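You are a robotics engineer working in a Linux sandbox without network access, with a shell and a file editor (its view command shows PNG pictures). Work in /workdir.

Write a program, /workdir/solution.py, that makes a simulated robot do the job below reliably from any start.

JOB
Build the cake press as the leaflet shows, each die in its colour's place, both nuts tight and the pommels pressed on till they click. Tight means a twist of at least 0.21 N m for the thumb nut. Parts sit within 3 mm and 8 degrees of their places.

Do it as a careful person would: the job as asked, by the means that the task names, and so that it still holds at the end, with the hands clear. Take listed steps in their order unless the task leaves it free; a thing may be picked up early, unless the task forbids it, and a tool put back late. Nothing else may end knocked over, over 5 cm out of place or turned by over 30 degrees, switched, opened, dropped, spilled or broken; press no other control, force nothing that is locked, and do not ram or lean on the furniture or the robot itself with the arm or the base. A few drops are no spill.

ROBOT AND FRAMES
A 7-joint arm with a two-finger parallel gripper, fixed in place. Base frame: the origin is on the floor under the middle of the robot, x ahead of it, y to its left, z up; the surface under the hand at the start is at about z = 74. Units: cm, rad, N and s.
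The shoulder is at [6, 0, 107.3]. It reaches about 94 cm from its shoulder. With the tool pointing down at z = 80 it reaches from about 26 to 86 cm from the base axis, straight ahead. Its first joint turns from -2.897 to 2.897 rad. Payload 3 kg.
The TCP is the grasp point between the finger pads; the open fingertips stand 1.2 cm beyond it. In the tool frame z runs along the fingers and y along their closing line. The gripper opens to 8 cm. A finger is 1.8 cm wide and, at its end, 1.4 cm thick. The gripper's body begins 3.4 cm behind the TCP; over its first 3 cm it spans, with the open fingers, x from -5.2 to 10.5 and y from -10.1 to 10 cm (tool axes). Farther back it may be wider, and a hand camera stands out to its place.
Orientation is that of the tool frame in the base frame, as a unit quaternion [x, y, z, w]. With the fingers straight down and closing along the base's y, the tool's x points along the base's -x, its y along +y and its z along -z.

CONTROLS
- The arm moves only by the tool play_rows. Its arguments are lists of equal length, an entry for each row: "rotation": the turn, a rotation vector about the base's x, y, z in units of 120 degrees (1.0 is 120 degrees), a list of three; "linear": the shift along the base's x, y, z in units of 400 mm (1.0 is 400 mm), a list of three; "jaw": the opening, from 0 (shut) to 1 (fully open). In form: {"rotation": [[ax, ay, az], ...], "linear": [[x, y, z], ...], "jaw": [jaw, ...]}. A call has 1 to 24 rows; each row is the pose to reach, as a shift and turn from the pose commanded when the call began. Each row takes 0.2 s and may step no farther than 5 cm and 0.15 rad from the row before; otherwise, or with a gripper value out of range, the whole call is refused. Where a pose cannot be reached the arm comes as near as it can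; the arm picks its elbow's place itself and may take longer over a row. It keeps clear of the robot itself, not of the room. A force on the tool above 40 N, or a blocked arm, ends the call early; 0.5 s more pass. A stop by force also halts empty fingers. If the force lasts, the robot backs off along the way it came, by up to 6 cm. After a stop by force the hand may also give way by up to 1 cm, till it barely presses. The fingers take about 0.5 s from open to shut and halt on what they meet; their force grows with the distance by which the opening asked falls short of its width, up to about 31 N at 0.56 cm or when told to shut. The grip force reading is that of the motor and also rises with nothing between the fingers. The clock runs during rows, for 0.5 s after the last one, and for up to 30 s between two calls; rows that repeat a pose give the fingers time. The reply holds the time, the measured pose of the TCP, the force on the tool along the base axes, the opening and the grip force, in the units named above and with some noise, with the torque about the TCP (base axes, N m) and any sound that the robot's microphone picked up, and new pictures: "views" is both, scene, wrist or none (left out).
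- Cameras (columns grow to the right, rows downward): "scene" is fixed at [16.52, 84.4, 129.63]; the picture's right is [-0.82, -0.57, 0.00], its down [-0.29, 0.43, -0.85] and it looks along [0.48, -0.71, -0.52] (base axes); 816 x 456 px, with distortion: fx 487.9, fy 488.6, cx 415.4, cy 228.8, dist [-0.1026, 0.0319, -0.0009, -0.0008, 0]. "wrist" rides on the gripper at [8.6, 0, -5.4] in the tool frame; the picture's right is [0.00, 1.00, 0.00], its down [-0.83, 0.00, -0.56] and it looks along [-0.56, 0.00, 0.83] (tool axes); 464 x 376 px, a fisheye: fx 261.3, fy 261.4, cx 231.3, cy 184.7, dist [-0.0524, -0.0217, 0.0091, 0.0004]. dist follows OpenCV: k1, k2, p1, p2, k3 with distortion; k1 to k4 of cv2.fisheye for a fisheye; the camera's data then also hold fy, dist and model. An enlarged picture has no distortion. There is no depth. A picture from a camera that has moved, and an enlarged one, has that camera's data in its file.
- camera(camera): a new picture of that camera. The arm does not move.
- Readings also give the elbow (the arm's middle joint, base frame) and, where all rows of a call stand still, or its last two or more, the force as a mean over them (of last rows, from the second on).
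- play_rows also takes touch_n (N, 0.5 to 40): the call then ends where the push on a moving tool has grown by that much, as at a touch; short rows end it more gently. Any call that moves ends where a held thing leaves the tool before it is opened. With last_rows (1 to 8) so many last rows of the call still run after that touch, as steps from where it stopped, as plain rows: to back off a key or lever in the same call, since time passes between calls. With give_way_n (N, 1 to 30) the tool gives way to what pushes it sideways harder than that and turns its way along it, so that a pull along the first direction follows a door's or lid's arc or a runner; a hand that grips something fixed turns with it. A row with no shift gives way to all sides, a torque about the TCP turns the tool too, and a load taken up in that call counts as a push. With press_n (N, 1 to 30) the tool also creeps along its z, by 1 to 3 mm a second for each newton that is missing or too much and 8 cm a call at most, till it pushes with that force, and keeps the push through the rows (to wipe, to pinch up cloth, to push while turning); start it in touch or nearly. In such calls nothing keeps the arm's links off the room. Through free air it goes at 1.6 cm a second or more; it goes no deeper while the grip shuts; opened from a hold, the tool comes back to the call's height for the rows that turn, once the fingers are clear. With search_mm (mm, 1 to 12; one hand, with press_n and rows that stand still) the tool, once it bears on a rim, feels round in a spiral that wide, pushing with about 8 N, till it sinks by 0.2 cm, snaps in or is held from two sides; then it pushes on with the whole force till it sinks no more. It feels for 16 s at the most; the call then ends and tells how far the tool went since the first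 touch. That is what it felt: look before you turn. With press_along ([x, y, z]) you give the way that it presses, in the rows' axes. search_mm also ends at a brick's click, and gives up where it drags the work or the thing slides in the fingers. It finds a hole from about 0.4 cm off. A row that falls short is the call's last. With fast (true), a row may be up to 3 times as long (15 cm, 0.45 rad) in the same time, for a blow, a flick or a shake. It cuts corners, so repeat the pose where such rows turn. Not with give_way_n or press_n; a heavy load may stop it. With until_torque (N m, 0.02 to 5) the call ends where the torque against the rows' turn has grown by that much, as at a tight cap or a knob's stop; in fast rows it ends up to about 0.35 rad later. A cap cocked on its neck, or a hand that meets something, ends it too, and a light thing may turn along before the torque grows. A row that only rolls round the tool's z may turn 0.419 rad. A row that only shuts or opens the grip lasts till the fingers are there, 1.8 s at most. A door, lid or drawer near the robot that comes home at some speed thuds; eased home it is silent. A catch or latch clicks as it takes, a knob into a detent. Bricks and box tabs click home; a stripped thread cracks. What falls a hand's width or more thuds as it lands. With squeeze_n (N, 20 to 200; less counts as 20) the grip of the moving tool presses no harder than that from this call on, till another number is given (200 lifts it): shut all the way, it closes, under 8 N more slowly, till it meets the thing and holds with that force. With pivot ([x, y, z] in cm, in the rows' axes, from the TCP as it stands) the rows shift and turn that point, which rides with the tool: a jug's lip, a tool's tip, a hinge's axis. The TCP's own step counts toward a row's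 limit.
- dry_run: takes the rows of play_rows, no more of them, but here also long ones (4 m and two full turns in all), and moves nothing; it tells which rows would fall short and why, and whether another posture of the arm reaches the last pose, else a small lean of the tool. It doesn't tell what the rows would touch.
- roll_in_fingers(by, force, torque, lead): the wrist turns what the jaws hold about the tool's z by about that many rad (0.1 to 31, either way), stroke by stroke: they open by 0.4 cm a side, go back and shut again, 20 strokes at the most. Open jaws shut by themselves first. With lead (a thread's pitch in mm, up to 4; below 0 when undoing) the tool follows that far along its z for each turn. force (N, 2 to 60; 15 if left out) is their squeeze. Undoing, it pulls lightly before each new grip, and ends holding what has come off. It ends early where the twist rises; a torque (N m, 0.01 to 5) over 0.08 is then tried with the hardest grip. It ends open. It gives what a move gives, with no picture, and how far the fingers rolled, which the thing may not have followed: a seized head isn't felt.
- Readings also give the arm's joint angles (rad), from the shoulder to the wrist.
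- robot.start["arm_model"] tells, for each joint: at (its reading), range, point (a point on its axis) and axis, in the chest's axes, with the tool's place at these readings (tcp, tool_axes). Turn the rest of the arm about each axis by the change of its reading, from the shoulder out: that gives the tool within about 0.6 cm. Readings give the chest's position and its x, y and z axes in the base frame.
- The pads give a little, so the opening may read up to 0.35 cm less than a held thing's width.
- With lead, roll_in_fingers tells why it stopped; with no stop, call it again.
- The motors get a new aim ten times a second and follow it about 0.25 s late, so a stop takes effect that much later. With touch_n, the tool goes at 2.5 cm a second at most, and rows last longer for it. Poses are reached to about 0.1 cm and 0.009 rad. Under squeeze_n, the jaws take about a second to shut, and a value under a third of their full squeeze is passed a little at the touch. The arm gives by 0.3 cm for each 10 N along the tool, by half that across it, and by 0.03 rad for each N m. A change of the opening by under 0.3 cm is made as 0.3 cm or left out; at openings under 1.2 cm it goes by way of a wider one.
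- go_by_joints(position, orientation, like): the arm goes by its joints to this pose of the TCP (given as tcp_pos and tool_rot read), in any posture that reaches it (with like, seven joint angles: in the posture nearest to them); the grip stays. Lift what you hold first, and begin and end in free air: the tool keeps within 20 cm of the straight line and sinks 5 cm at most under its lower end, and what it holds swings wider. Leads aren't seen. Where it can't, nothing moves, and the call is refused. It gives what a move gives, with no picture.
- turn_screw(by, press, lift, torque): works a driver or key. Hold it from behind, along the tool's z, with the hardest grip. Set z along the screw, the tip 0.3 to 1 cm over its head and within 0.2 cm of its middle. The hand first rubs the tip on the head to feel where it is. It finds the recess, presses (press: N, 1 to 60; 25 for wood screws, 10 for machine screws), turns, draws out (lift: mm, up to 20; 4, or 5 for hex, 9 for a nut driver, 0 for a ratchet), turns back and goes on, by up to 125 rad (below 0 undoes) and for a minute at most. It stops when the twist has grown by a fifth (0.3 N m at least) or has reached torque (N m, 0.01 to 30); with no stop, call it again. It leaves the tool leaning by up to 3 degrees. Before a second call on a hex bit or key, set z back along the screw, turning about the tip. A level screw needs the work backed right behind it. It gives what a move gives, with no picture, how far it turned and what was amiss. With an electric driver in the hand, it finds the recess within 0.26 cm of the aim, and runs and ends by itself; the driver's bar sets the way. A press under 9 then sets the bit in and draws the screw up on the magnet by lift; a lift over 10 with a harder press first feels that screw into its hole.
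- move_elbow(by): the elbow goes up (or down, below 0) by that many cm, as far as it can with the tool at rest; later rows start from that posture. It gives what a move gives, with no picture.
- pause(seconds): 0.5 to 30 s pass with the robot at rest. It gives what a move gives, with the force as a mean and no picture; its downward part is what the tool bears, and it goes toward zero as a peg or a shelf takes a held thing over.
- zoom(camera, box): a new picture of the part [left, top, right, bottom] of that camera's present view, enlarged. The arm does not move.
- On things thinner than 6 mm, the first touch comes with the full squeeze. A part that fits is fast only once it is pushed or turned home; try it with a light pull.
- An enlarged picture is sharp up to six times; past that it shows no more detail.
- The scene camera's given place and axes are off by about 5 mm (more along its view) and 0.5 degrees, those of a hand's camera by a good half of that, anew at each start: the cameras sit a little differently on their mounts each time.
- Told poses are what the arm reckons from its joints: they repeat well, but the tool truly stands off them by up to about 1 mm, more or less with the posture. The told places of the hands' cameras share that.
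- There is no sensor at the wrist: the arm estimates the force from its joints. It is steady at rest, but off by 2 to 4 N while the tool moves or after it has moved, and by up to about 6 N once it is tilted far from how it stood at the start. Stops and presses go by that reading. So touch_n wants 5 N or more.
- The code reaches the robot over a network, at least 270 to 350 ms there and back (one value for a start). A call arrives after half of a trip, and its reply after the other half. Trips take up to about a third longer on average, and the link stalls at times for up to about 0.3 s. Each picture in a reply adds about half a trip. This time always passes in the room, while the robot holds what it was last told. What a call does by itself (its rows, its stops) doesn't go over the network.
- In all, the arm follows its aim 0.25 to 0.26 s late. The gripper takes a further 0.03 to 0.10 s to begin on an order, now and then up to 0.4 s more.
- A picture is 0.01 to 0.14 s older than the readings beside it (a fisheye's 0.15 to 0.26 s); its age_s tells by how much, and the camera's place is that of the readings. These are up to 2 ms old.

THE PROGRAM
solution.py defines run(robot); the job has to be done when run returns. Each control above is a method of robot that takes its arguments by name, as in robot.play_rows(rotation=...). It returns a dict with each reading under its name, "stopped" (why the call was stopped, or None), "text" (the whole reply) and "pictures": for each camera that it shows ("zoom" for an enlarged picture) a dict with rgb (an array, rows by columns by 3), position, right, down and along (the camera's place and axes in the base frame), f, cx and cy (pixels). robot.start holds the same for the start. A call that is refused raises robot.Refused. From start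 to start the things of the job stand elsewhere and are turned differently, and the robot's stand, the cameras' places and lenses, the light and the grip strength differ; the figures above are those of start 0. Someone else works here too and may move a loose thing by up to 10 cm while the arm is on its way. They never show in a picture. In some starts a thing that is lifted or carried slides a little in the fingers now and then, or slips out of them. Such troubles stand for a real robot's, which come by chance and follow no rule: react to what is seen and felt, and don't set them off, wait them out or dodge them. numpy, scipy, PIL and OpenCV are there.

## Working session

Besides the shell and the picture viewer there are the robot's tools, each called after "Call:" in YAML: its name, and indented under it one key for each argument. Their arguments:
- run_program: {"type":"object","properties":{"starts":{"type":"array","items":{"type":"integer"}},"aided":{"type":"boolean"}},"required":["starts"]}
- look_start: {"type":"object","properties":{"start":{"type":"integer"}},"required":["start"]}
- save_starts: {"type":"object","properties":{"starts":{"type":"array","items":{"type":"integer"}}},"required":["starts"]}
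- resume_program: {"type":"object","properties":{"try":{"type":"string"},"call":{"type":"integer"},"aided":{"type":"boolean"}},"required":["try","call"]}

Start 0 reads:
clock: 0.0
tcp_pos: [40.17, -14.48, 98.99]
tool_rot: [-0.001, 1.0, 0.0, -0.001]
wrist_force: [0.0, 0.0, 0.0]
ft_torque: [0.0, 0.0, 0.0]
opening: 8.0
grasp_force: 0.1
joint angles: [-0.127, -0.443, -0.284, 2.735, -0.164, 0.843, -0.278]
elbow: [-0.7, -1.52, 139.22]
chest position: [0.0, -0.02, 107.29]
chest axes: [[1.0, 0.0, 0.0], [0.0, 1.0, 0.0], [0.0, 0.0, 1.0]]
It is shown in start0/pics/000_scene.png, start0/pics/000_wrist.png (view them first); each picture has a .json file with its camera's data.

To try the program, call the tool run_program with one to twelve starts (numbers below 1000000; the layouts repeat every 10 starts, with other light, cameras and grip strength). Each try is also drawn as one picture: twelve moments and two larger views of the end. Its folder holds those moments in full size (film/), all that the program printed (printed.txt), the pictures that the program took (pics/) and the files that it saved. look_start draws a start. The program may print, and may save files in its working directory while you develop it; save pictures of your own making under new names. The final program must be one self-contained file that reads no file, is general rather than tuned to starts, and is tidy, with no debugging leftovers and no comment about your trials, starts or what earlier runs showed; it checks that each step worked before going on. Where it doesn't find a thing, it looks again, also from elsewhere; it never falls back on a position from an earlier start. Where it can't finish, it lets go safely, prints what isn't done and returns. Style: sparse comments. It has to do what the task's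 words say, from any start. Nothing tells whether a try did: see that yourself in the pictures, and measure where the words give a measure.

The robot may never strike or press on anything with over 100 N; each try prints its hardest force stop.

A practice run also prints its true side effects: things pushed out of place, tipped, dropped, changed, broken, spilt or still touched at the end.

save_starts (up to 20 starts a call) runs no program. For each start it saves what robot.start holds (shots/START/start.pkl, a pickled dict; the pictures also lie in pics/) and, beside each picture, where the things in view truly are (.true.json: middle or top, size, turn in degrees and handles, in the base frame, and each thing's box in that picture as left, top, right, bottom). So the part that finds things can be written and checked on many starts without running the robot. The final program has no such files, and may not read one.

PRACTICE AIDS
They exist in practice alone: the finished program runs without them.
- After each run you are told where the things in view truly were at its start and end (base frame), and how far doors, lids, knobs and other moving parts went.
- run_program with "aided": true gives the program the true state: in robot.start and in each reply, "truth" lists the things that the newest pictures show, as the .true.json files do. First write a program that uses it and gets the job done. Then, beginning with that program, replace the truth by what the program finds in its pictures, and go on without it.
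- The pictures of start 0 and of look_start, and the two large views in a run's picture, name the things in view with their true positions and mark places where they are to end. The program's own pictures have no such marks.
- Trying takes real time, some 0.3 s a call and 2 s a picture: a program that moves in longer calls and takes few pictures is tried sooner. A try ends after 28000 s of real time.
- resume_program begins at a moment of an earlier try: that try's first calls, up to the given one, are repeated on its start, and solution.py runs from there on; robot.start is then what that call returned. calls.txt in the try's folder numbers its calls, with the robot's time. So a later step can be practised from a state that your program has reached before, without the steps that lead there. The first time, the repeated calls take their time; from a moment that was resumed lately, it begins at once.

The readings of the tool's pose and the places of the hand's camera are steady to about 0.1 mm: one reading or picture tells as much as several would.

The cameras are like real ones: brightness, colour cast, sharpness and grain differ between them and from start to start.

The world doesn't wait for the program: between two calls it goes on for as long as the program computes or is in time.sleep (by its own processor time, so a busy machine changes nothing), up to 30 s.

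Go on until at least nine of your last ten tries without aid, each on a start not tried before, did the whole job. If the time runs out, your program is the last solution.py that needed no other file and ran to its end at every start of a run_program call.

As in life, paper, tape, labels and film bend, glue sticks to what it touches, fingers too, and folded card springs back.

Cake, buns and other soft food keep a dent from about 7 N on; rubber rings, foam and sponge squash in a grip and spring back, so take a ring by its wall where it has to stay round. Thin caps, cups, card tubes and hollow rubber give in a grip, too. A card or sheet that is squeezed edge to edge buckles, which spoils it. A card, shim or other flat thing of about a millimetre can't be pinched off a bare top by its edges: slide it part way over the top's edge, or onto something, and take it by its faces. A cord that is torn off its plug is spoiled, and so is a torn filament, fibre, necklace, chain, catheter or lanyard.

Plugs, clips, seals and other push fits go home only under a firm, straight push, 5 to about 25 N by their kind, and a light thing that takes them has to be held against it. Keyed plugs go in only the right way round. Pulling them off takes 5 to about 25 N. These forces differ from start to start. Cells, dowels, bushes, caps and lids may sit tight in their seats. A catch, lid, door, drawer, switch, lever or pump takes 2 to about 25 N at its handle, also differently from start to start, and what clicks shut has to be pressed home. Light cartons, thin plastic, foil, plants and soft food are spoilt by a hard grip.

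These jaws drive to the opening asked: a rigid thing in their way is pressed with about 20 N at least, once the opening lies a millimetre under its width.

```bash
cd /workdir && ls -laR . | head -50 && cat start0/pics/*.json; nproc; free -g; python3 -c "import cv2, scipy, numpy, sys; print(cv2.__version__, scipy.__version__, numpy.__version__, sys.version)"
```

```text
.:
total 16
drwxr-xr-x  4 agent agent 4096 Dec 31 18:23 .
drwxr-xr-x 22 root  root  4096 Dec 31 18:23 ..
drwxr-xr-x  2 agent agent 4096 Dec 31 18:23 pics
drwxr-xr-x  3 agent agent 4096 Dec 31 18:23 start0

./pics:
total 8
drwxr-xr-x 2 agent agent 4096 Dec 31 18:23 .
drwxr-xr-x 4 agent agent 4096 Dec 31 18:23 ..

./start0:
total 12
drwxr-xr-x 3 agent agent 4096 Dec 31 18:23 .
drwxr-xr-x 4 agent agent 4096 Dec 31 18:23 ..
drwxr-xr-x 2 agent agent 4096 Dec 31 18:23 pics

./start0/pics:
total 848
drwxr-xr-x 2 agent agent   4096 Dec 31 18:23 .
drwxr-xr-x 3 agent agent   4096 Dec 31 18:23 ..
-rw-r--r-- 1 agent agent    274 Jan  1  1970 000_scene.json
-rw-r--r-- 1 agent agent 613300 Jan  1  1970 000_scene.png
-rw-r--r-- 1 agent agent    266 Jan  1  1970 000_wrist.json
-rw-r--r-- 1 agent agent 237368 Jan  1  1970 000_wrist.png
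{"position": [16.52, 84.4, 129.63], "right": [-0.825, -0.5651, 0.0], "down": [-0.2933, 0.4281, -0.8548], "along": [0.4831, -0.7052, -0.519], "f": 487.9, "cx": 415.4, "cy": 228.8, "fy": 488.6, "dist": [-0.1026, 0.0319, -0.0009, -0.0008, 0], "model": "radial", "age_s": 0.123}{"position": [31.55, -14.6, 104.31], "right": [0.0003, 1.0, 0.0011], "down": [0.8285, -0.0008, 0.56], "along": [0.56, 0.0007, -0.8285], "f": 261.3, "cx": 231.3, "cy": 184.7, "fy": 261.4, "dist": [-0.0524, -0.0217, 0.0091, 0.0004], "model": "fisheye", "age_s": 0.236}2
               total        used        free      shared  buff/cache   available
Mem:               3           0           3           0           0           3
Swap:              0           0           0
4.12.0 1.16.1 2.3.5 3.13.15 (main, Aug  5 2026, 12:25:43) [GCC 15.3.0]
```

View /workdir/start0/pics/000_scene.png

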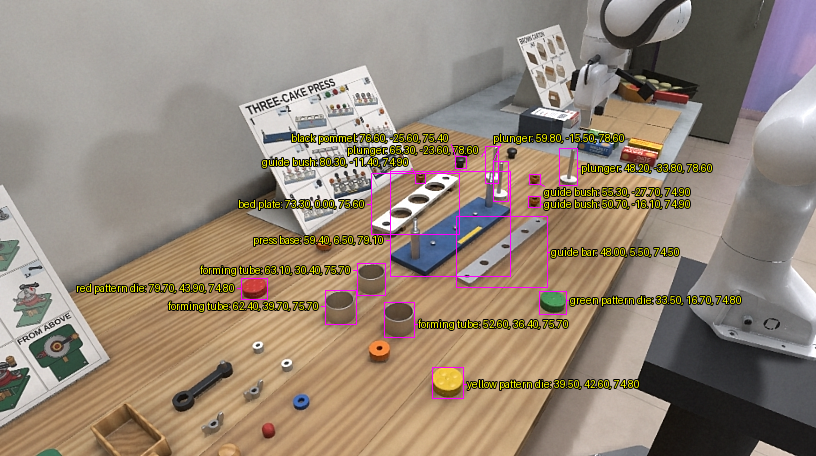

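View /workdir/start0/pics/000_wrist.png

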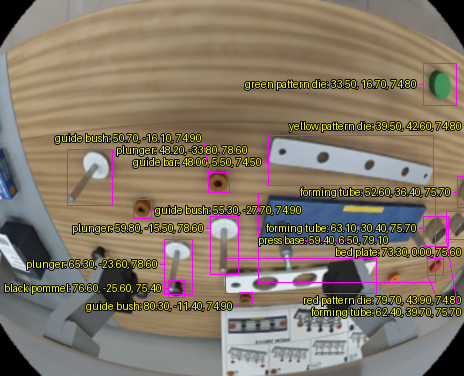

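Call:
save_starts:
  starts: [0,1,2,3,4,5,6,7,8,9,10,11,12,13,14,15,16,17,18,19]

```text
shots/0: start.pkl, pics/000_scene.true.json, pics/000_wrist.true.json
shots/1: start.pkl, pics/000_scene.true.json, pics/000_wrist.true.json
shots/2: start.pkl, pics/000_scene.true.json, pics/000_wrist.true.json
shots/3: start.pkl, pics/000_scene.true.json, pics/000_wrist.true.json
shots/4: start.pkl, pics/000_scene.true.json, pics/000_wrist.true.json
shots/5: start.pkl, pics/000_scene.true.json, pics/000_wrist.true.json
shots/6: start.pkl, pics/000_scene.true.json, pics/000_wrist.true.json
shots/7: start.pkl, pics/000_scene.true.json, pics/000_wrist.true.json
shots/8: start.pkl, pics/000_scene.true.json, pics/000_wrist.true.json
shots/9: start.pkl, pics/000_scene.true.json, pics/000_wrist.true.json
shots/10: start.pkl, pics/000_scene.true.json, pics/000_wrist.true.json
shots/11: start.pkl, pics/000_scene.true.json, pics/000_wrist.true.json
shots/12: start.pkl, pics/000_scene.true.json, pics/000_wrist.true.json
shots/13: start.pkl, pics/000_scene.true.json, pics/000_wrist.true.json
shots/14: start.pkl, pics/000_scene.true.json, pics/000_wrist.true.json
shots/15: start.pkl, pics/000_scene.true.json, pics/000_wrist.true.json
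shots/16: start.pkl, pics/000_scene.true.json, pics/000_wrist.true.json
shots/17: start.pkl, pics/000_scene.true.json, pics/000_wrist.true.json
shots/18: start.pkl, pics/000_scene.true.json, pics/000_wrist.true.json
shots/19: start.pkl, pics/000_scene.true.json, pics/000_wrist.true.json
```

```bash
cd /workdir && ls -la shots/0 shots/0/pics; cat shots/0/pics/000_scene.true.json; echo; python3 -c "
import pickle
s=pickle.load(open('shots/0/start.pkl','rb'))
for k,v in s.items():
    if k=='pictures':
        for c,p in v.items():
            print(c,{a:(b if a!='rgb' else b.shape) for a,b in p.items()})
    else: print(k,':',v)
"
```

```text
shots/0:
total 1620
drwxr-xr-x  3 agent agent    4096 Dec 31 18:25 .
drwxr-xr-x 22 agent agent    4096 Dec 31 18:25 ..
drwxr-xr-x  2 agent agent    4096 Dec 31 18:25 pics
-rw-r--r--  1 agent agent 1642587 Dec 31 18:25 start.pkl

shots/0/pics:
total 824
drwxr-xr-x 2 agent agent   4096 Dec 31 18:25 .
drwxr-xr-x 3 agent agent   4096 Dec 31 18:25 ..
-rw-r--r-- 1 agent agent    274 Jan  1  1970 000_scene.json
-rw-r--r-- 1 agent agent 598142 Jan  1  1970 000_scene.png
-rw-r--r-- 1 agent agent   2627 Jan  1  1970 000_scene.true.json
-rw-r--r-- 1 agent agent    266 Jan  1  1970 000_wrist.json
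-rw-r--r-- 1 agent agent 214212 Jan  1  1970 000_wrist.png
-rw-r--r-- 1 agent agent   2625 Jan  1  1970 000_wrist.true.json
{"time_s": 0.0, "things": [{"name": "press base", "centre": [59.4, 6.5, 79.1], "size": [32.0, 9.0, 10.2], "yaw": -95.0, "tilt": 0, "foot_top_z": [74.0, 84.2], "box": [390, 171, 510, 276]}, {"name": "bed plate", "centre": [73.3, 0.0, 75.6], "size": [31.0, 5.8, 0.8], "yaw": -87.0, "tilt": 0, "foot_top_z": [75.2, 76.0], "box": [371, 173, 459, 234]}, {"name": "guide bar", "centre": [48.0, 5.5, 74.5], "size": [30.0, 3.6, 1.0], "yaw": 83.0, "tilt": 0, "foot_top_z": [74.0, 75.0], "box": [456, 216, 547, 287]}, {"name": "yellow pattern die", "centre": [39.5, 42.6, 74.8], "size": [4.4, 4.4, 1.6], "yaw": 155.0, "tilt": 0, "foot_top_z": [74.0, 75.6], "box": [432, 367, 463, 398]}, {"name": "forming tube", "centre": [52.6, 36.4, 75.7], "size": [4.9, 4.9, 3.4], "yaw": -101.0, "tilt": 0, "foot_top_z": [74.0, 77.4], "box": [384, 302, 414, 337]}, {"name": "plunger", "centre": [65.3, -23.6, 78.6], "size": [4.4, 4.4, 9.2], "yaw": 165.0, "tilt": 0, "foot_top_z": [74.0, 83.2], "box": [485, 146, 498, 183]}, {"name": "guide bush", "centre": [55.3, -27.7, 74.9], "size": [2.6, 2.6, 1.9], "yaw": -119.0, "tilt": 0, "foot_top_z": [74.0, 75.9], "box": [529, 174, 540, 184]}, {"name": "red pattern die", "centre": [79.7, 43.9, 74.8], "size": [4.4, 4.4, 1.6], "yaw": 19.0, "tilt": 0, "foot_top_z": [74.0, 75.6], "box": [241, 278, 267, 299]}, {"name": "forming tube", "centre": [63.1, 30.4, 75.7], "size": [4.9, 4.9, 3.4], "yaw": 12.0, "tilt": 0, "foot_top_z": [74.0, 77.4], "box": [357, 263, 385, 295]}, {"name": "plunger", "centre": [59.8, -15.5, 78.6], "size": [4.4, 4.4, 9.2], "yaw": 20.0, "tilt": 0, "foot_top_z": [74.0, 83.2], "box": [493, 161, 508, 201]}, {"name": "guide bush", "centre":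 [80.3, -11.4, 74.9], "size": [2.6, 2.6, 1.9], "yaw": -107.0, "tilt": 0, "foot_top_z": [74.0, 75.9], "box": [415, 173, 425, 183]}, {"name": "green pattern die", "centre": [33.5, 16.7, 74.8], "size": [4.4, 4.4, 1.6], "yaw": -57.0, "tilt": 0, "foot_top_z": [74.0, 75.6], "box": [539, 291, 566, 314]}, {"name": "forming tube", "centre": [62.4, 39.7, 75.7], "size": [4.9, 4.9, 3.4], "yaw": 26.0, "tilt": 0, "foot_top_z": [74.0, 77.4], "box": [325, 290, 356, 324]}, {"name": "plunger", "centre": [48.2, -33.8, 78.6], "size": [4.4, 4.4, 9.2], "yaw": 166.0, "tilt": 0, "foot_top_z": [74.0, 83.2], "box": [559, 148, 577, 185]}, {"name": "guide bush", "centre": [50.7, -16.1, 74.9], "size": [2.6, 2.6, 1.9], "yaw": -150.0, "tilt": 0, "foot_top_z": [74.0, 75.9], "box": [528, 196, 540, 207]}, {"name": "black pommel", "centre": [76.6, -25.6, 75.4], "size": [3.0, 3.0, 2.9], "yaw": -15.0, "tilt": 0, "foot_top_z": [74.0, 76.9], "box": [455, 156, 466, 168]}]}
stopped : None
text : clock: 0.0
tcp_pos: [40.17, -14.48, 98.99]
tool_rot: [-0.001, 1.0, 0.0, -0.001]
wrist_force: [0.0, 0.0, 0.0]
ft_torque: [0.0, 0.0, 0.0]
opening: 8.0
grasp_force: 0.1
joint angles: [-0.127, -0.443, -0.284, 2.735, -0.164, 0.843, -0.278]
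elbow: [-0.7, -1.52, 139.22]
chest position: [0.0, -0.02, 107.29]
chest axes: [[1.0, 0.0, 0.0], [0.0, 1.0, 0.0], [0.0, 0.0, 1.0]]
clock : 0.0
tcp_pos : [40.17, -14.48, 98.99]
tool_rot : [-0.001, 1.0, 0.0, -0.001]
wrist_force : [0.0, 0.0, 0.0]
ft_torque : [0.0, 0.0, 0.0]
opening : 8.0
grasp_force : 0.1
joint angles : [-0.127, -0.443, -0.284, 2.735, -0.164, 0.843, -0.278]
elbow : [-0.7, -1.52, 139.22]
chest position : [0.0, -0.02, 107.29]
chest axes : [[1.0, 0.0, 0.0], [0.0, 1.0, 0.0], [0.0, 0.0, 1.0]]
scene {'position': array([ 16.52,  84.4 , 129.63]), 'right': array([-0.825 , -0.5651,  0.    ]), 'down': array([-0.2933,  0.4281, -0.8548]), 'along': array([ 0.4831, -0.7052, -0.519 ]), 'f': 487.9, 'cx': 415.4, 'cy': 228.8, 'fy': 488.6, 'dist': array([-0.1026,  0.0319, -0.0009, -0.0008,  0.    ]), 'model': 'radial', 'age_s': 0.123, 'rgb': (456, 816, 3)}
wrist {'position': array([ 31.55, -14.6 , 104.31]), 'right': array([3.0e-04, 1.0e+00, 1.1e-03]), 'down': array([ 8.285e-01, -8.000e-04,  5.600e-01]), 'along': array([ 5.600e-01,  7.000e-04, -8.285e-01]), 'f': 261.3, 'cx': 231.3, 'cy': 184.7, 'fy': 261.4, 'dist': array([-0.0524, -0.0217,  0.0091,  0.0004]), 'model': 'fisheye', 'age_s': 0.236, 'rgb': (376, 464, 3)}
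arm_model : {'at': [-0.12689, -0.44384, -0.28501, 2.73528, -0.16319, 0.84264, -0.27768], 'range': [[-2.86234, 2.86234], [-1.72788, 1.72788], [-2.86234, 2.86234], [0.10472, 3.03687], [-2.86234, 2.86234], [-0.57596, 3.12414], [-3.64774, 2.07694]], 'point': [[6.0, 0.0, 0.0], [6.0, 0.0, 0.0], [-7.46, 1.72, 28.54], [-0.66, -1.49, 31.94], [31.73, -12.07, 12.41], [31.73, -12.07, 12.41], [40.18, -14.47, 1.69]], 'axis': [[0.0, 0.0, 1.0], [0.1265, 0.992, 0.0], [-0.426, 0.0543, 0.9031], [0.3733, 0.9198, 0.1208], [0.717, -0.2035, -0.6667], [0.2727, 0.9621, -0.0004], [-0.0016, 0.0001, -1.0]], 'slides': [False, False, False, False, False, False, False], 'tcp': [40.16, -14.47, -8.31], 'tool_axes': [[-1.0, -0.0016, 0.0016], [-0.0016, 1.0, 0.0001], [-0.0016, 0.0001, -1.0]]}
```

```bash
cd /workdir && python3 -c "
import cv2, numpy as np
ims=[cv2.imread(f'shots/{i}/pics/000_scene.png') for i in range(20)]
print([i.shape for i in ims])
for k in range(2):
    sub=ims[k*6:k*6+6]
    cv2.imwrite(f'/tmp/m{k}.png',np.vstack([np.hstack(sub[j*2:j*2+2]) for j in range(3)]))
im=cv2.imread('shots/0/pics/000_scene.png')
cv2.imwrite('/tmp/a.png',cv2.resize(im[40:440,200:620],None,fx=3.5,fy=3.5,interpolation=cv2.INTER_CUBIC))
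"
python3 - <<'E'
import json
for s in range(20):
    th={}
    for c in ('scene','wrist'):
        for t in json.load(open(f'/workdir/shots/{s}/pics/000_{c}.true.json'))['things']:
            th[(t['name'],tuple(t['centre']))]=t
    print('START',s, len(th))
    if s<11:
      for k in sorted(th):
        t=th[k]; print('  ',t['name'],t['centre'],t['size'],t['yaw'],t['tilt'],t['foot_top_z'],{a:b for a,b in t.items() if a not in('name','centre','size','yaw','tilt','foot_top_z','box')})
E
```

```text
[(456, 816, 3), (456, 816, 3), (456, 816, 3), (456, 816, 3), (456, 816, 3), (456, 816, 3), (456, 816, 3), (456, 816, 3), (456, 816, 3), (456, 816, 3), (456, 816, 3), (456, 816, 3), (456, 816, 3), (456, 816, 3), (456, 816, 3), (456, 816, 3), (456, 816, 3), (456, 816, 3), (456, 816, 3), (456, 816, 3)]
START 0 16
   bed plate [73.3, 0.0, 75.6] [31.0, 5.8, 0.8] -87.0 0 [75.2, 76.0] {}
   black pommel [76.6, -25.6, 75.4] [3.0, 3.0, 2.9] -15.0 0 [74.0, 76.9] {}
   forming tube [52.6, 36.4, 75.7] [4.9, 4.9, 3.4] -101.0 0 [74.0, 77.4] {}
   forming tube [62.4, 39.7, 75.7] [4.9, 4.9, 3.4] 26.0 0 [74.0, 77.4] {}
   forming tube [63.1, 30.4, 75.7] [4.9, 4.9, 3.4] 12.0 0 [74.0, 77.4] {}
   green pattern die [33.5, 16.7, 74.8] [4.4, 4.4, 1.6] -57.0 0 [74.0, 75.6] {}
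   guide bar [48.0, 5.5, 74.5] [30.0, 3.6, 1.0] 83.0 0 [74.0, 75.0] {}
   guide bush [50.7, -16.1, 74.9] [2.6, 2.6, 1.9] -150.0 0 [74.0, 75.9] {}
   guide bush [55.3, -27.7, 74.9] [2.6, 2.6, 1.9] -119.0 0 [74.0, 75.9] {}
   guide bush [80.3, -11.4, 74.9] [2.6, 2.6, 1.9] -107.0 0 [74.0, 75.9] {}
   plunger [48.2, -33.8, 78.6] [4.4, 4.4, 9.2] 166.0 0 [74.0, 83.2] {}
   plunger [59.8, -15.5, 78.6] [4.4, 4.4, 9.2] 20.0 0 [74.0, 83.2] {}
   plunger [65.3, -23.6, 78.6] [4.4, 4.4, 9.2] 165.0 0 [74.0, 83.2] {}
   press base [59.4, 6.5, 79.1] [32.0, 9.0, 10.2] -95.0 0 [74.0, 84.2] {}
   red pattern die [79.7, 43.9, 74.8] [4.4, 4.4, 1.6] 19.0 0 [74.0, 75.6] {}
   yellow pattern die [39.5, 42.6, 74.8] [4.4, 4.4, 1.6] 155.0 0 [74.0, 75.6] {}
START 1 16
   bed plate [74.5, -5.5, 75.6] [31.0, 5.8, 0.8] -86.0 0 [75.2, 76.0] {}
   black pommel [67.1, -30.2, 75.4] [3.0, 3.0, 2.9] -97.0 0 [74.0, 76.9] {}
   forming tube [56.2, 17.4, 75.7] [4.9, 4.9, 3.4] 160.0 0 [74.0, 77.4] {}
   forming tube [71.8, 20.6, 75.7] [4.9, 4.9, 3.4] -16.0 0 [74.0, 77.4] {}
   forming tube [83.1, 24.2, 75.7] [4.9, 4.9, 3.4] -32.0 0 [74.0, 77.4] {}
   green pattern die [47.5, 29.3, 74.8] [4.4, 4.4, 1.6] 143.0 0 [74.0, 75.6] {}
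   guide bar [46.9, -5.1, 74.5] [30.0, 3.6, 1.0] 71.0 0 [74.0, 75.0] {}
   guide bush [40.2, -23.6, 74.9] [2.6, 2.6, 1.9] 70.0 0 [74.0, 75.9] {}
   guide bush [54.2, -49.3, 74.9] [2.6, 2.6, 1.9] -26.0 0 [74.0, 75.9] {}
   guide bush [59.3, -39.0, 74.9] [2.6, 2.6, 1.9] 175.0 0 [74.0, 75.9] {}
   plunger [53.0, -26.2, 78.6] [4.4, 4.4, 9.2] 8.0 0 [74.0, 83.2] {}
   plunger [64.8, -36.8, 78.6] [4.4, 4.4, 9.2] -84.0 0 [74.0, 83.2] {}
   plunger [73.5, -26.5, 78.6] [4.4, 4.4, 9.2] -158.0 0 [74.0, 83.2] {}
   press base [63.5, -7.5, 79.1] [32.0, 9.0, 10.2] -89.0 0 [74.0, 84.2] {}
   red pattern die [35.0, 8.6, 74.8] [4.4, 4.4, 1.6] 151.0 0 [74.0, 75.6] {}
   yellow pattern die [76.9, 34.3, 74.8] [4.4, 4.4, 1.6] 44.0 0 [74.0, 75.6] {}
START 2 16
   bed plate [75.8, 6.9, 75.6] [31.0, 5.8, 0.8] -94.0 0 [75.2, 76.0] {}
   black pommel [38.1, -21.3, 75.4] [3.0, 3.0, 2.9] -25.0 0 [74.0, 76.9] {}
   forming tube [49.4, 22.9, 75.7] [4.9, 4.9, 3.4] 179.0 0 [74.0, 77.4] {}
   forming tube [54.2, 39.5, 75.7] [4.9, 4.9, 3.4] -90.0 0 [74.0, 77.4] {}
   forming tube [68.0, 32.8, 75.7] [4.9, 4.9, 3.4] 164.0 0 [74.0, 77.4] {}
   green pattern die [58.7, 49.5, 74.8] [4.4, 4.4, 1.6] -158.0 0 [74.0, 75.6] {}
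   guide bar [42.9, 2.5, 74.5] [30.0, 3.6, 1.0] -138.0 0 [74.0, 75.0] {}
   guide bush [42.0, -13.8, 74.9] [2.6, 2.6, 1.9] 94.0 0 [74.0, 75.9] {}
   guide bush [63.4, -15.0, 74.9] [2.6, 2.6, 1.9] -100.0 0 [74.0, 75.9] {}
   guide bush [70.1, -37.0, 74.9] [2.6, 2.6, 1.9] 102.0 0 [74.0, 75.9] {}
   plunger [53.8, -19.2, 78.6] [4.4, 4.4, 9.2] 85.0 0 [74.0, 83.2] {}
   plunger [61.4, -34.0, 78.6] [4.4, 4.4, 9.2] 150.0 0 [74.0, 83.2] {}
   plunger [77.0, -34.1, 78.6] [4.4, 4.4, 9.2] 77.0 0 [74.0, 83.2] {}
   press base [62.3, 9.5, 79.1] [32.0, 9.0, 10.2] -93.0 0 [74.0, 84.2] {}
   red pattern die [76.1, 47.3, 74.8] [4.4, 4.4, 1.6] 78.0 0 [74.0, 75.6] {}
   yellow pattern die [56.1, 30.7, 74.8] [4.4, 4.4, 1.6] -41.0 0 [74.0, 75.6] {}
START 3 16
   bed plate [81.3, 5.5, 75.6] [31.0, 5.8, 0.8] -96.0 0 [75.2, 76.0] {}
   black pommel [59.2, -11.3, 75.4] [3.0, 3.0, 2.9] -13.0 0 [74.0, 76.9] {}
   forming tube [51.1, 30.3, 75.7] [4.9, 4.9, 3.4] -109.0 0 [74.0, 77.4] {}
   forming tube [62.6, 22.6, 75.7] [4.9, 4.9, 3.4] 51.0 0 [74.0, 77.4] {}
   forming tube [70.8, 43.4, 75.7] [4.9, 4.9, 3.4] -155.0 0 [74.0, 77.4] {}
   green pattern die [70.7, 23.3, 74.8] [4.4, 4.4, 1.6] 90.0 0 [74.0, 75.6] {}
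   guide bar [52.0, -21.5, 74.5] [30.0, 3.6, 1.0] -174.0 0 [74.0, 75.0] {}
   guide bush [70.6, -5.4, 74.9] [2.6, 2.6, 1.9] 130.0 0 [74.0, 75.9] {}
   guide bush [71.3, -40.9, 74.9] [2.6, 2.6, 1.9] 127.0 0 [74.0, 75.9] {}
   guide bush [72.5, -24.5, 74.9] [2.6, 2.6, 1.9] -38.0 0 [74.0, 75.9] {}
   plunger [78.1, -17.5, 78.6] [4.4, 4.4, 9.2] -109.0 0 [74.0, 83.2] {}
   plunger [87.0, -16.9, 78.6] [4.4, 4.4, 9.2] -44.0 0 [74.0, 83.2] {}
   plunger [91.0, -25.9, 78.6] [4.4, 4.4, 9.2] 8.0 0 [74.0, 83.2] {}
   press base [55.9, 7.7, 79.1] [32.0, 9.0, 10.2] 13.0 0 [74.0, 84.2] {}
   red pattern die [77.7, 34.2, 74.8] [4.4, 4.4, 1.6] 121.0 0 [74.0, 75.6] {}
   yellow pattern die [62.8, 33.9, 74.8] [4.4, 4.4, 1.6] -13.0 0 [74.0, 75.6] {}
START 4 16
   bed plate [81.1, 8.1, 75.6] [31.0, 5.8, 0.8] -89.0 0 [75.2, 76.0] {}
   black pommel [84.4, -16.4, 75.4] [3.0, 3.0, 2.9] 105.0 0 [74.0, 76.9] {}
   forming tube [52.3, 39.2, 75.7] [4.9, 4.9, 3.4] -7.0 0 [74.0, 77.4] {}
   forming tube [64.5, 40.5, 75.7] [4.9, 4.9, 3.4] 56.0 0 [74.0, 77.4] {}
   forming tube [65.3, 24.0, 75.7] [4.9, 4.9, 3.4] -80.0 0 [74.0, 77.4] {}
   green pattern die [88.1, 32.4, 74.8] [4.4, 4.4, 1.6] 72.0 0 [74.0, 75.6] {}
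   guide bar [48.0, 21.0, 74.5] [30.0, 3.6, 1.0] -142.0 0 [74.0, 75.0] {}
   guide bush [59.7, -9.1, 74.9] [2.6, 2.6, 1.9] -173.0 0 [74.0, 75.9] {}
   guide bush [71.0, -17.7, 74.9] [2.6, 2.6, 1.9] 159.0 0 [74.0, 75.9] {}
   guide bush [77.4, -14.3, 74.9] [2.6, 2.6, 1.9] -166.0 0 [74.0, 75.9] {}
   plunger [60.1, -19.9, 78.6] [4.4, 4.4, 9.2] 15.0 0 [74.0, 83.2] {}
   plunger [61.5, -28.1, 78.6] [4.4, 4.4, 9.2] -146.0 0 [74.0, 83.2] {}
   plunger [71.4, -27.3, 78.6] [4.4, 4.4, 9.2] -112.0 0 [74.0, 83.2] {}
   press base [67.8, 2.5, 79.1] [32.0, 9.0, 10.2] -88.0 0 [74.0, 84.2] {}
   red pattern die [68.6, 47.5, 74.8] [4.4, 4.4, 1.6] -89.0 0 [74.0, 75.6] {}
   yellow pattern die [73.7, 30.7, 74.8] [4.4, 4.4, 1.6] -90.0 0 [74.0, 75.6] {}
START 5 16
   bed plate [73.9, 5.8, 75.6] [31.0, 5.8, 0.8] -91.0 0 [75.2, 76.0] {}
   black pommel [48.5, -31.0, 75.4] [3.0, 3.0, 2.9] 66.0 0 [74.0, 76.9] {}
   forming tube [44.7, 46.3, 75.7] [4.9, 4.9, 3.4] -168.0 0 [74.0, 77.4] {}
   forming tube [59.0, 27.0, 75.7] [4.9, 4.9, 3.4] 84.0 0 [74.0, 77.4] {}
   forming tube [73.5, 26.1, 75.7] [4.9, 4.9, 3.4] 7.0 0 [74.0, 77.4] {}
   green pattern die [67.8, 44.2, 74.8] [4.4, 4.4, 1.6] -127.0 0 [74.0, 75.6] {}
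   guide bar [52.8, 6.1, 74.5] [30.0, 3.6, 1.0] -86.0 0 [74.0, 75.0] {}
   guide bush [55.0, -21.7, 74.9] [2.6, 2.6, 1.9] -98.0 0 [74.0, 75.9] {}
   guide bush [62.3, -20.4, 74.9] [2.6, 2.6, 1.9] -127.0 0 [74.0, 75.9] {}
   guide bush [64.9, -43.6, 74.9] [2.6, 2.6, 1.9] -86.0 0 [74.0, 75.9] {}
   plunger [47.2, -37.3, 78.6] [4.4, 4.4, 9.2] 90.0 0 [74.0, 83.2] {}
   plunger [52.9, -14.5, 78.6] [4.4, 4.4, 9.2] -171.0 0 [74.0, 83.2] {}
   plunger [68.6, -19.4, 78.6] [4.4, 4.4, 9.2] 94.0 0 [74.0, 83.2] {}
   press base [63.3, 3.6, 79.1] [32.0, 9.0, 10.2] -91.0 0 [74.0, 84.2] {}
   red pattern die [52.3, 37.0, 74.8] [4.4, 4.4, 1.6] -11.0 0 [74.0, 75.6] {}
   yellow pattern die [72.0, 34.9, 74.8] [4.4, 4.4, 1.6] 21.0 0 [74.0, 75.6] {}
START 6 16
   bed plate [48.2, -55.2, 75.6] [31.0, 5.8, 0.8] -138.0 0 [75.2, 76.0] {}
   black pommel [30.8, -84.4, 75.4] [3.0, 3.0, 2.9] 32.0 0 [74.0, 76.9] {}
   forming tube [35.5, -16.1, 75.7] [4.9, 4.9, 3.4] 150.0 0 [74.0, 77.4] {}
   forming tube [56.2, -15.4, 75.7] [4.9, 4.9, 3.4] -168.0 0 [74.0, 77.4] {}
   forming tube [81.5, -43.7, 75.7] [4.9, 4.9, 3.4] 123.0 0 [74.0, 77.4] {}
   green pattern die [67.3, -38.0, 74.8] [4.4, 4.4, 1.6] 83.0 0 [74.0, 75.6] {}
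   guide bar [33.0, -39.4, 74.5] [30.0, 3.6, 1.0] -133.0 0 [74.0, 75.0] {}
   guide bush [11.1, -54.2, 74.9] [2.6, 2.6, 1.9] 155.0 0 [74.0, 75.9] {}
   guide bush [12.8, -34.8, 74.9] [2.6, 2.6, 1.9] -151.0 0 [74.0, 75.9] {}
   guide bush [16.2, -67.3, 74.9] [2.6, 2.6, 1.9] -177.0 0 [74.0, 75.9] {}
   plunger [16.4, -77.1, 78.6] [4.4, 4.4, 9.2] -128.0 0 [74.0, 83.2] {}
   plunger [22.6, -64.2, 78.6] [4.4, 4.4, 9.2] -167.0 0 [74.0, 83.2] {}
   plunger [27.3, -71.2, 78.6] [4.4, 4.4, 9.2] -147.0 0 [74.0, 83.2] {}
   press base [40.9, -48.0, 79.1] [32.0, 9.0, 10.2] -135.0 0 [74.0, 84.2] {}
   red pattern die [33.7, -26.5, 74.8] [4.4, 4.4, 1.6] -122.0 0 [74.0, 75.6] {}
   yellow pattern die [52.3, -26.9, 74.8] [4.4, 4.4, 1.6] -169.0 0 [74.0, 75.6] {}
START 7 16
   bed plate [79.4, 17.3, 75.6] [31.0, 5.8, 0.8] -96.0 0 [75.2, 76.0] {}
   black pommel [71.9, -28.6, 75.4] [3.0, 3.0, 2.9] -39.0 0 [74.0, 76.9] {}
   forming tube [41.5, 43.5, 75.7] [4.9, 4.9, 3.4] 143.0 0 [74.0, 77.4] {}
   forming tube [48.5, 27.7, 75.7] [4.9, 4.9, 3.4] -87.0 0 [74.0, 77.4] {}
   forming tube [69.7, 37.4, 75.7] [4.9, 4.9, 3.4] 176.0 0 [74.0, 77.4] {}
   green pattern die [59.9, 54.3, 74.8] [4.4, 4.4, 1.6] 174.0 0 [74.0, 75.6] {}
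   guide bar [50.3, 7.6, 74.5] [30.0, 3.6, 1.0] 121.0 0 [74.0, 75.0] {}
   guide bush [48.2, -21.7, 74.9] [2.6, 2.6, 1.9] -54.0 0 [74.0, 75.9] {}
   guide bush [57.8, -24.2, 74.9] [2.6, 2.6, 1.9] 68.0 0 [74.0, 75.9] {}
   guide bush [62.2, -11.9, 74.9] [2.6, 2.6, 1.9] -176.0 0 [74.0, 75.9] {}
   plunger [55.4, -14.2, 78.6] [4.4, 4.4, 9.2] 4.0 0 [74.0, 83.2] {}
   plunger [70.2, -20.8, 78.6] [4.4, 4.4, 9.2] -102.0 0 [74.0, 83.2] {}
   plunger [77.2, -10.9, 78.6] [4.4, 4.4, 9.2] 44.0 0 [74.0, 83.2] {}
   press base [67.3, 9.3, 79.1] [32.0, 9.0, 10.2] -88.0 0 [74.0, 84.2] {}
   red pattern die [78.4, 39.3, 74.8] [4.4, 4.4, 1.6] -163.0 0 [74.0, 75.6] {}
   yellow pattern die [51.9, 44.8, 74.8] [4.4, 4.4, 1.6] -170.0 0 [74.0, 75.6] {}
START 8 16
   bed plate [77.5, 11.2, 75.6] [31.0, 5.8, 0.8] -99.0 0 [75.2, 76.0] {}
   black pommel [41.7, -19.8, 75.4] [3.0, 3.0, 2.9] 156.0 0 [74.0, 76.9] {}
   forming tube [44.0, 49.3, 75.7] [4.9, 4.9, 3.4] 75.0 0 [74.0, 77.4] {}
   forming tube [67.4, 43.5, 75.7] [4.9, 4.9, 3.4] 43.0 0 [74.0, 77.4] {}
   forming tube [81.5, 37.4, 75.7] [4.9, 4.9, 3.4] 29.0 0 [74.0, 77.4] {}
   green pattern die [43.2, 34.6, 74.8] [4.4, 4.4, 1.6] 77.0 0 [74.0, 75.6] {}
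   guide bar [53.5, 10.0, 74.5] [30.0, 3.6, 1.0] -90.0 0 [74.0, 75.0] {}
   guide bush [67.8, -27.0, 74.9] [2.6, 2.6, 1.9] 142.0 0 [74.0, 75.9] {}
   guide bush [75.6, -32.2, 74.9] [2.6, 2.6, 1.9] -138.0 0 [74.0, 75.9] {}
   guide bush [80.2, -9.8, 74.9] [2.6, 2.6, 1.9] 115.0 0 [74.0, 75.9] {}
   plunger [46.4, -9.9, 78.6] [4.4, 4.4, 9.2] 70.0 0 [74.0, 83.2] {}
   plunger [65.4, -17.5, 78.6] [4.4, 4.4, 9.2] -111.0 0 [74.0, 83.2] {}
   plunger [74.0, -14.6, 78.6] [4.4, 4.4, 9.2] 90.0 0 [74.0, 83.2] {}
   press base [62.7, 12.2, 79.1] [32.0, 9.0, 10.2] -89.0 0 [74.0, 84.2] {}
   red pattern die [59.4, 52.7, 74.8] [4.4, 4.4, 1.6] 127.0 0 [74.0, 75.6] {}
   yellow pattern die [44.6, 0.3, 74.8] [4.4, 4.4, 1.6] -146.0 0 [74.0, 75.6] {}
START 9 16
   bed plate [72.9, 5.6, 75.6] [31.0, 5.8, 0.8] -88.0 0 [75.2, 76.0] {}
   black pommel [52.2, -42.6, 75.4] [3.0, 3.0, 2.9] 84.0 0 [74.0, 76.9] {}
   forming tube [43.6, 17.9, 75.7] [4.9, 4.9, 3.4] 114.0 0 [74.0, 77.4] {}
   forming tube [58.2, 42.2, 75.7] [4.9, 4.9, 3.4] -110.0 0 [74.0, 77.4] {}
   forming tube [61.6, 28.3, 75.7] [4.9, 4.9, 3.4] -167.0 0 [74.0, 77.4] {}
   green pattern die [80.3, 11.7, 74.8] [4.4, 4.4, 1.6] -2.0 0 [74.0, 75.6] {}
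   guide bar [53.7, 3.3, 74.5] [30.0, 3.6, 1.0] -87.0 0 [74.0, 75.0] {}
   guide bush [46.4, -35.8, 74.9] [2.6, 2.6, 1.9] 105.0 0 [74.0, 75.9] {}
   guide bush [59.8, -28.0, 74.9] [2.6, 2.6, 1.9] -10.0 0 [74.0, 75.9] {}
   guide bush [90.7, -26.3, 74.9] [2.6, 2.6, 1.9] -25.0 0 [74.0, 75.9] {}
   plunger [34.0, -28.9, 78.6] [4.4, 4.4, 9.2] 2.0 0 [74.0, 83.2] {}
   plunger [46.7, -25.3, 78.6] [4.4, 4.4, 9.2] 159.0 0 [74.0, 83.2] {}
   plunger [58.8, -19.7, 78.6] [4.4, 4.4, 9.2] -87.0 0 [74.0, 83.2] {}
   press base [62.9, 5.0, 79.1] [32.0, 9.0, 10.2] -90.0 0 [74.0, 84.2] {}
   red pattern die [74.1, 30.0, 74.8] [4.4, 4.4, 1.6] 76.0 0 [74.0, 75.6] {}
   yellow pattern die [45.7, 41.0, 74.8] [4.4, 4.4, 1.6] -109.0 0 [74.0, 75.6] {}
START 10 16
   bed plate [73.3, 0.0, 75.6] [31.0, 5.8, 0.8] -87.0 0 [75.2, 76.0] {}
   black pommel [76.6, -25.6, 75.4] [3.0, 3.0, 2.9] -15.0 0 [74.0, 76.9] {}
   forming tube [52.6, 36.4, 75.7] [4.9, 4.9, 3.4] -101.0 0 [74.0, 77.4] {}
   forming tube [62.4, 39.7, 75.7] [4.9, 4.9, 3.4] 26.0 0 [74.0, 77.4] {}
   forming tube [63.1, 30.4, 75.7] [4.9, 4.9, 3.4] 12.0 0 [74.0, 77.4] {}
   green pattern die [33.5, 16.7, 74.8] [4.4, 4.4, 1.6] -57.0 0 [74.0, 75.6] {}
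   guide bar [48.0, 5.5, 74.5] [30.0, 3.6, 1.0] 83.0 0 [74.0, 75.0] {}
   guide bush [50.7, -16.1, 74.9] [2.6, 2.6, 1.9] -150.0 0 [74.0, 75.9] {}
   guide bush [55.3, -27.7, 74.9] [2.6, 2.6, 1.9] -119.0 0 [74.0, 75.9] {}
   guide bush [80.3, -11.4, 74.9] [2.6, 2.6, 1.9] -107.0 0 [74.0, 75.9] {}
   plunger [48.2, -33.8, 78.6] [4.4, 4.4, 9.2] 166.0 0 [74.0, 83.2] {}
   plunger [59.8, -15.5, 78.6] [4.4, 4.4, 9.2] 20.0 0 [74.0, 83.2] {}
   plunger [65.3, -23.6, 78.6] [4.4, 4.4, 9.2] 165.0 0 [74.0, 83.2] {}
   press base [59.4, 6.5, 79.1] [32.0, 9.0, 10.2] -95.0 0 [74.0, 84.2] {}
   red pattern die [79.7, 43.9, 74.8] [4.4, 4.4, 1.6] 19.0 0 [74.0, 75.6] {}
   yellow pattern die [39.5, 42.6, 74.8] [4.4, 4.4, 1.6] 155.0 0 [74.0, 75.6] {}
START 11 16
START 12 16
START 13 16
START 14 16
START 15 16
START 16 16
START 17 16
START 18 16
START 19 16
```

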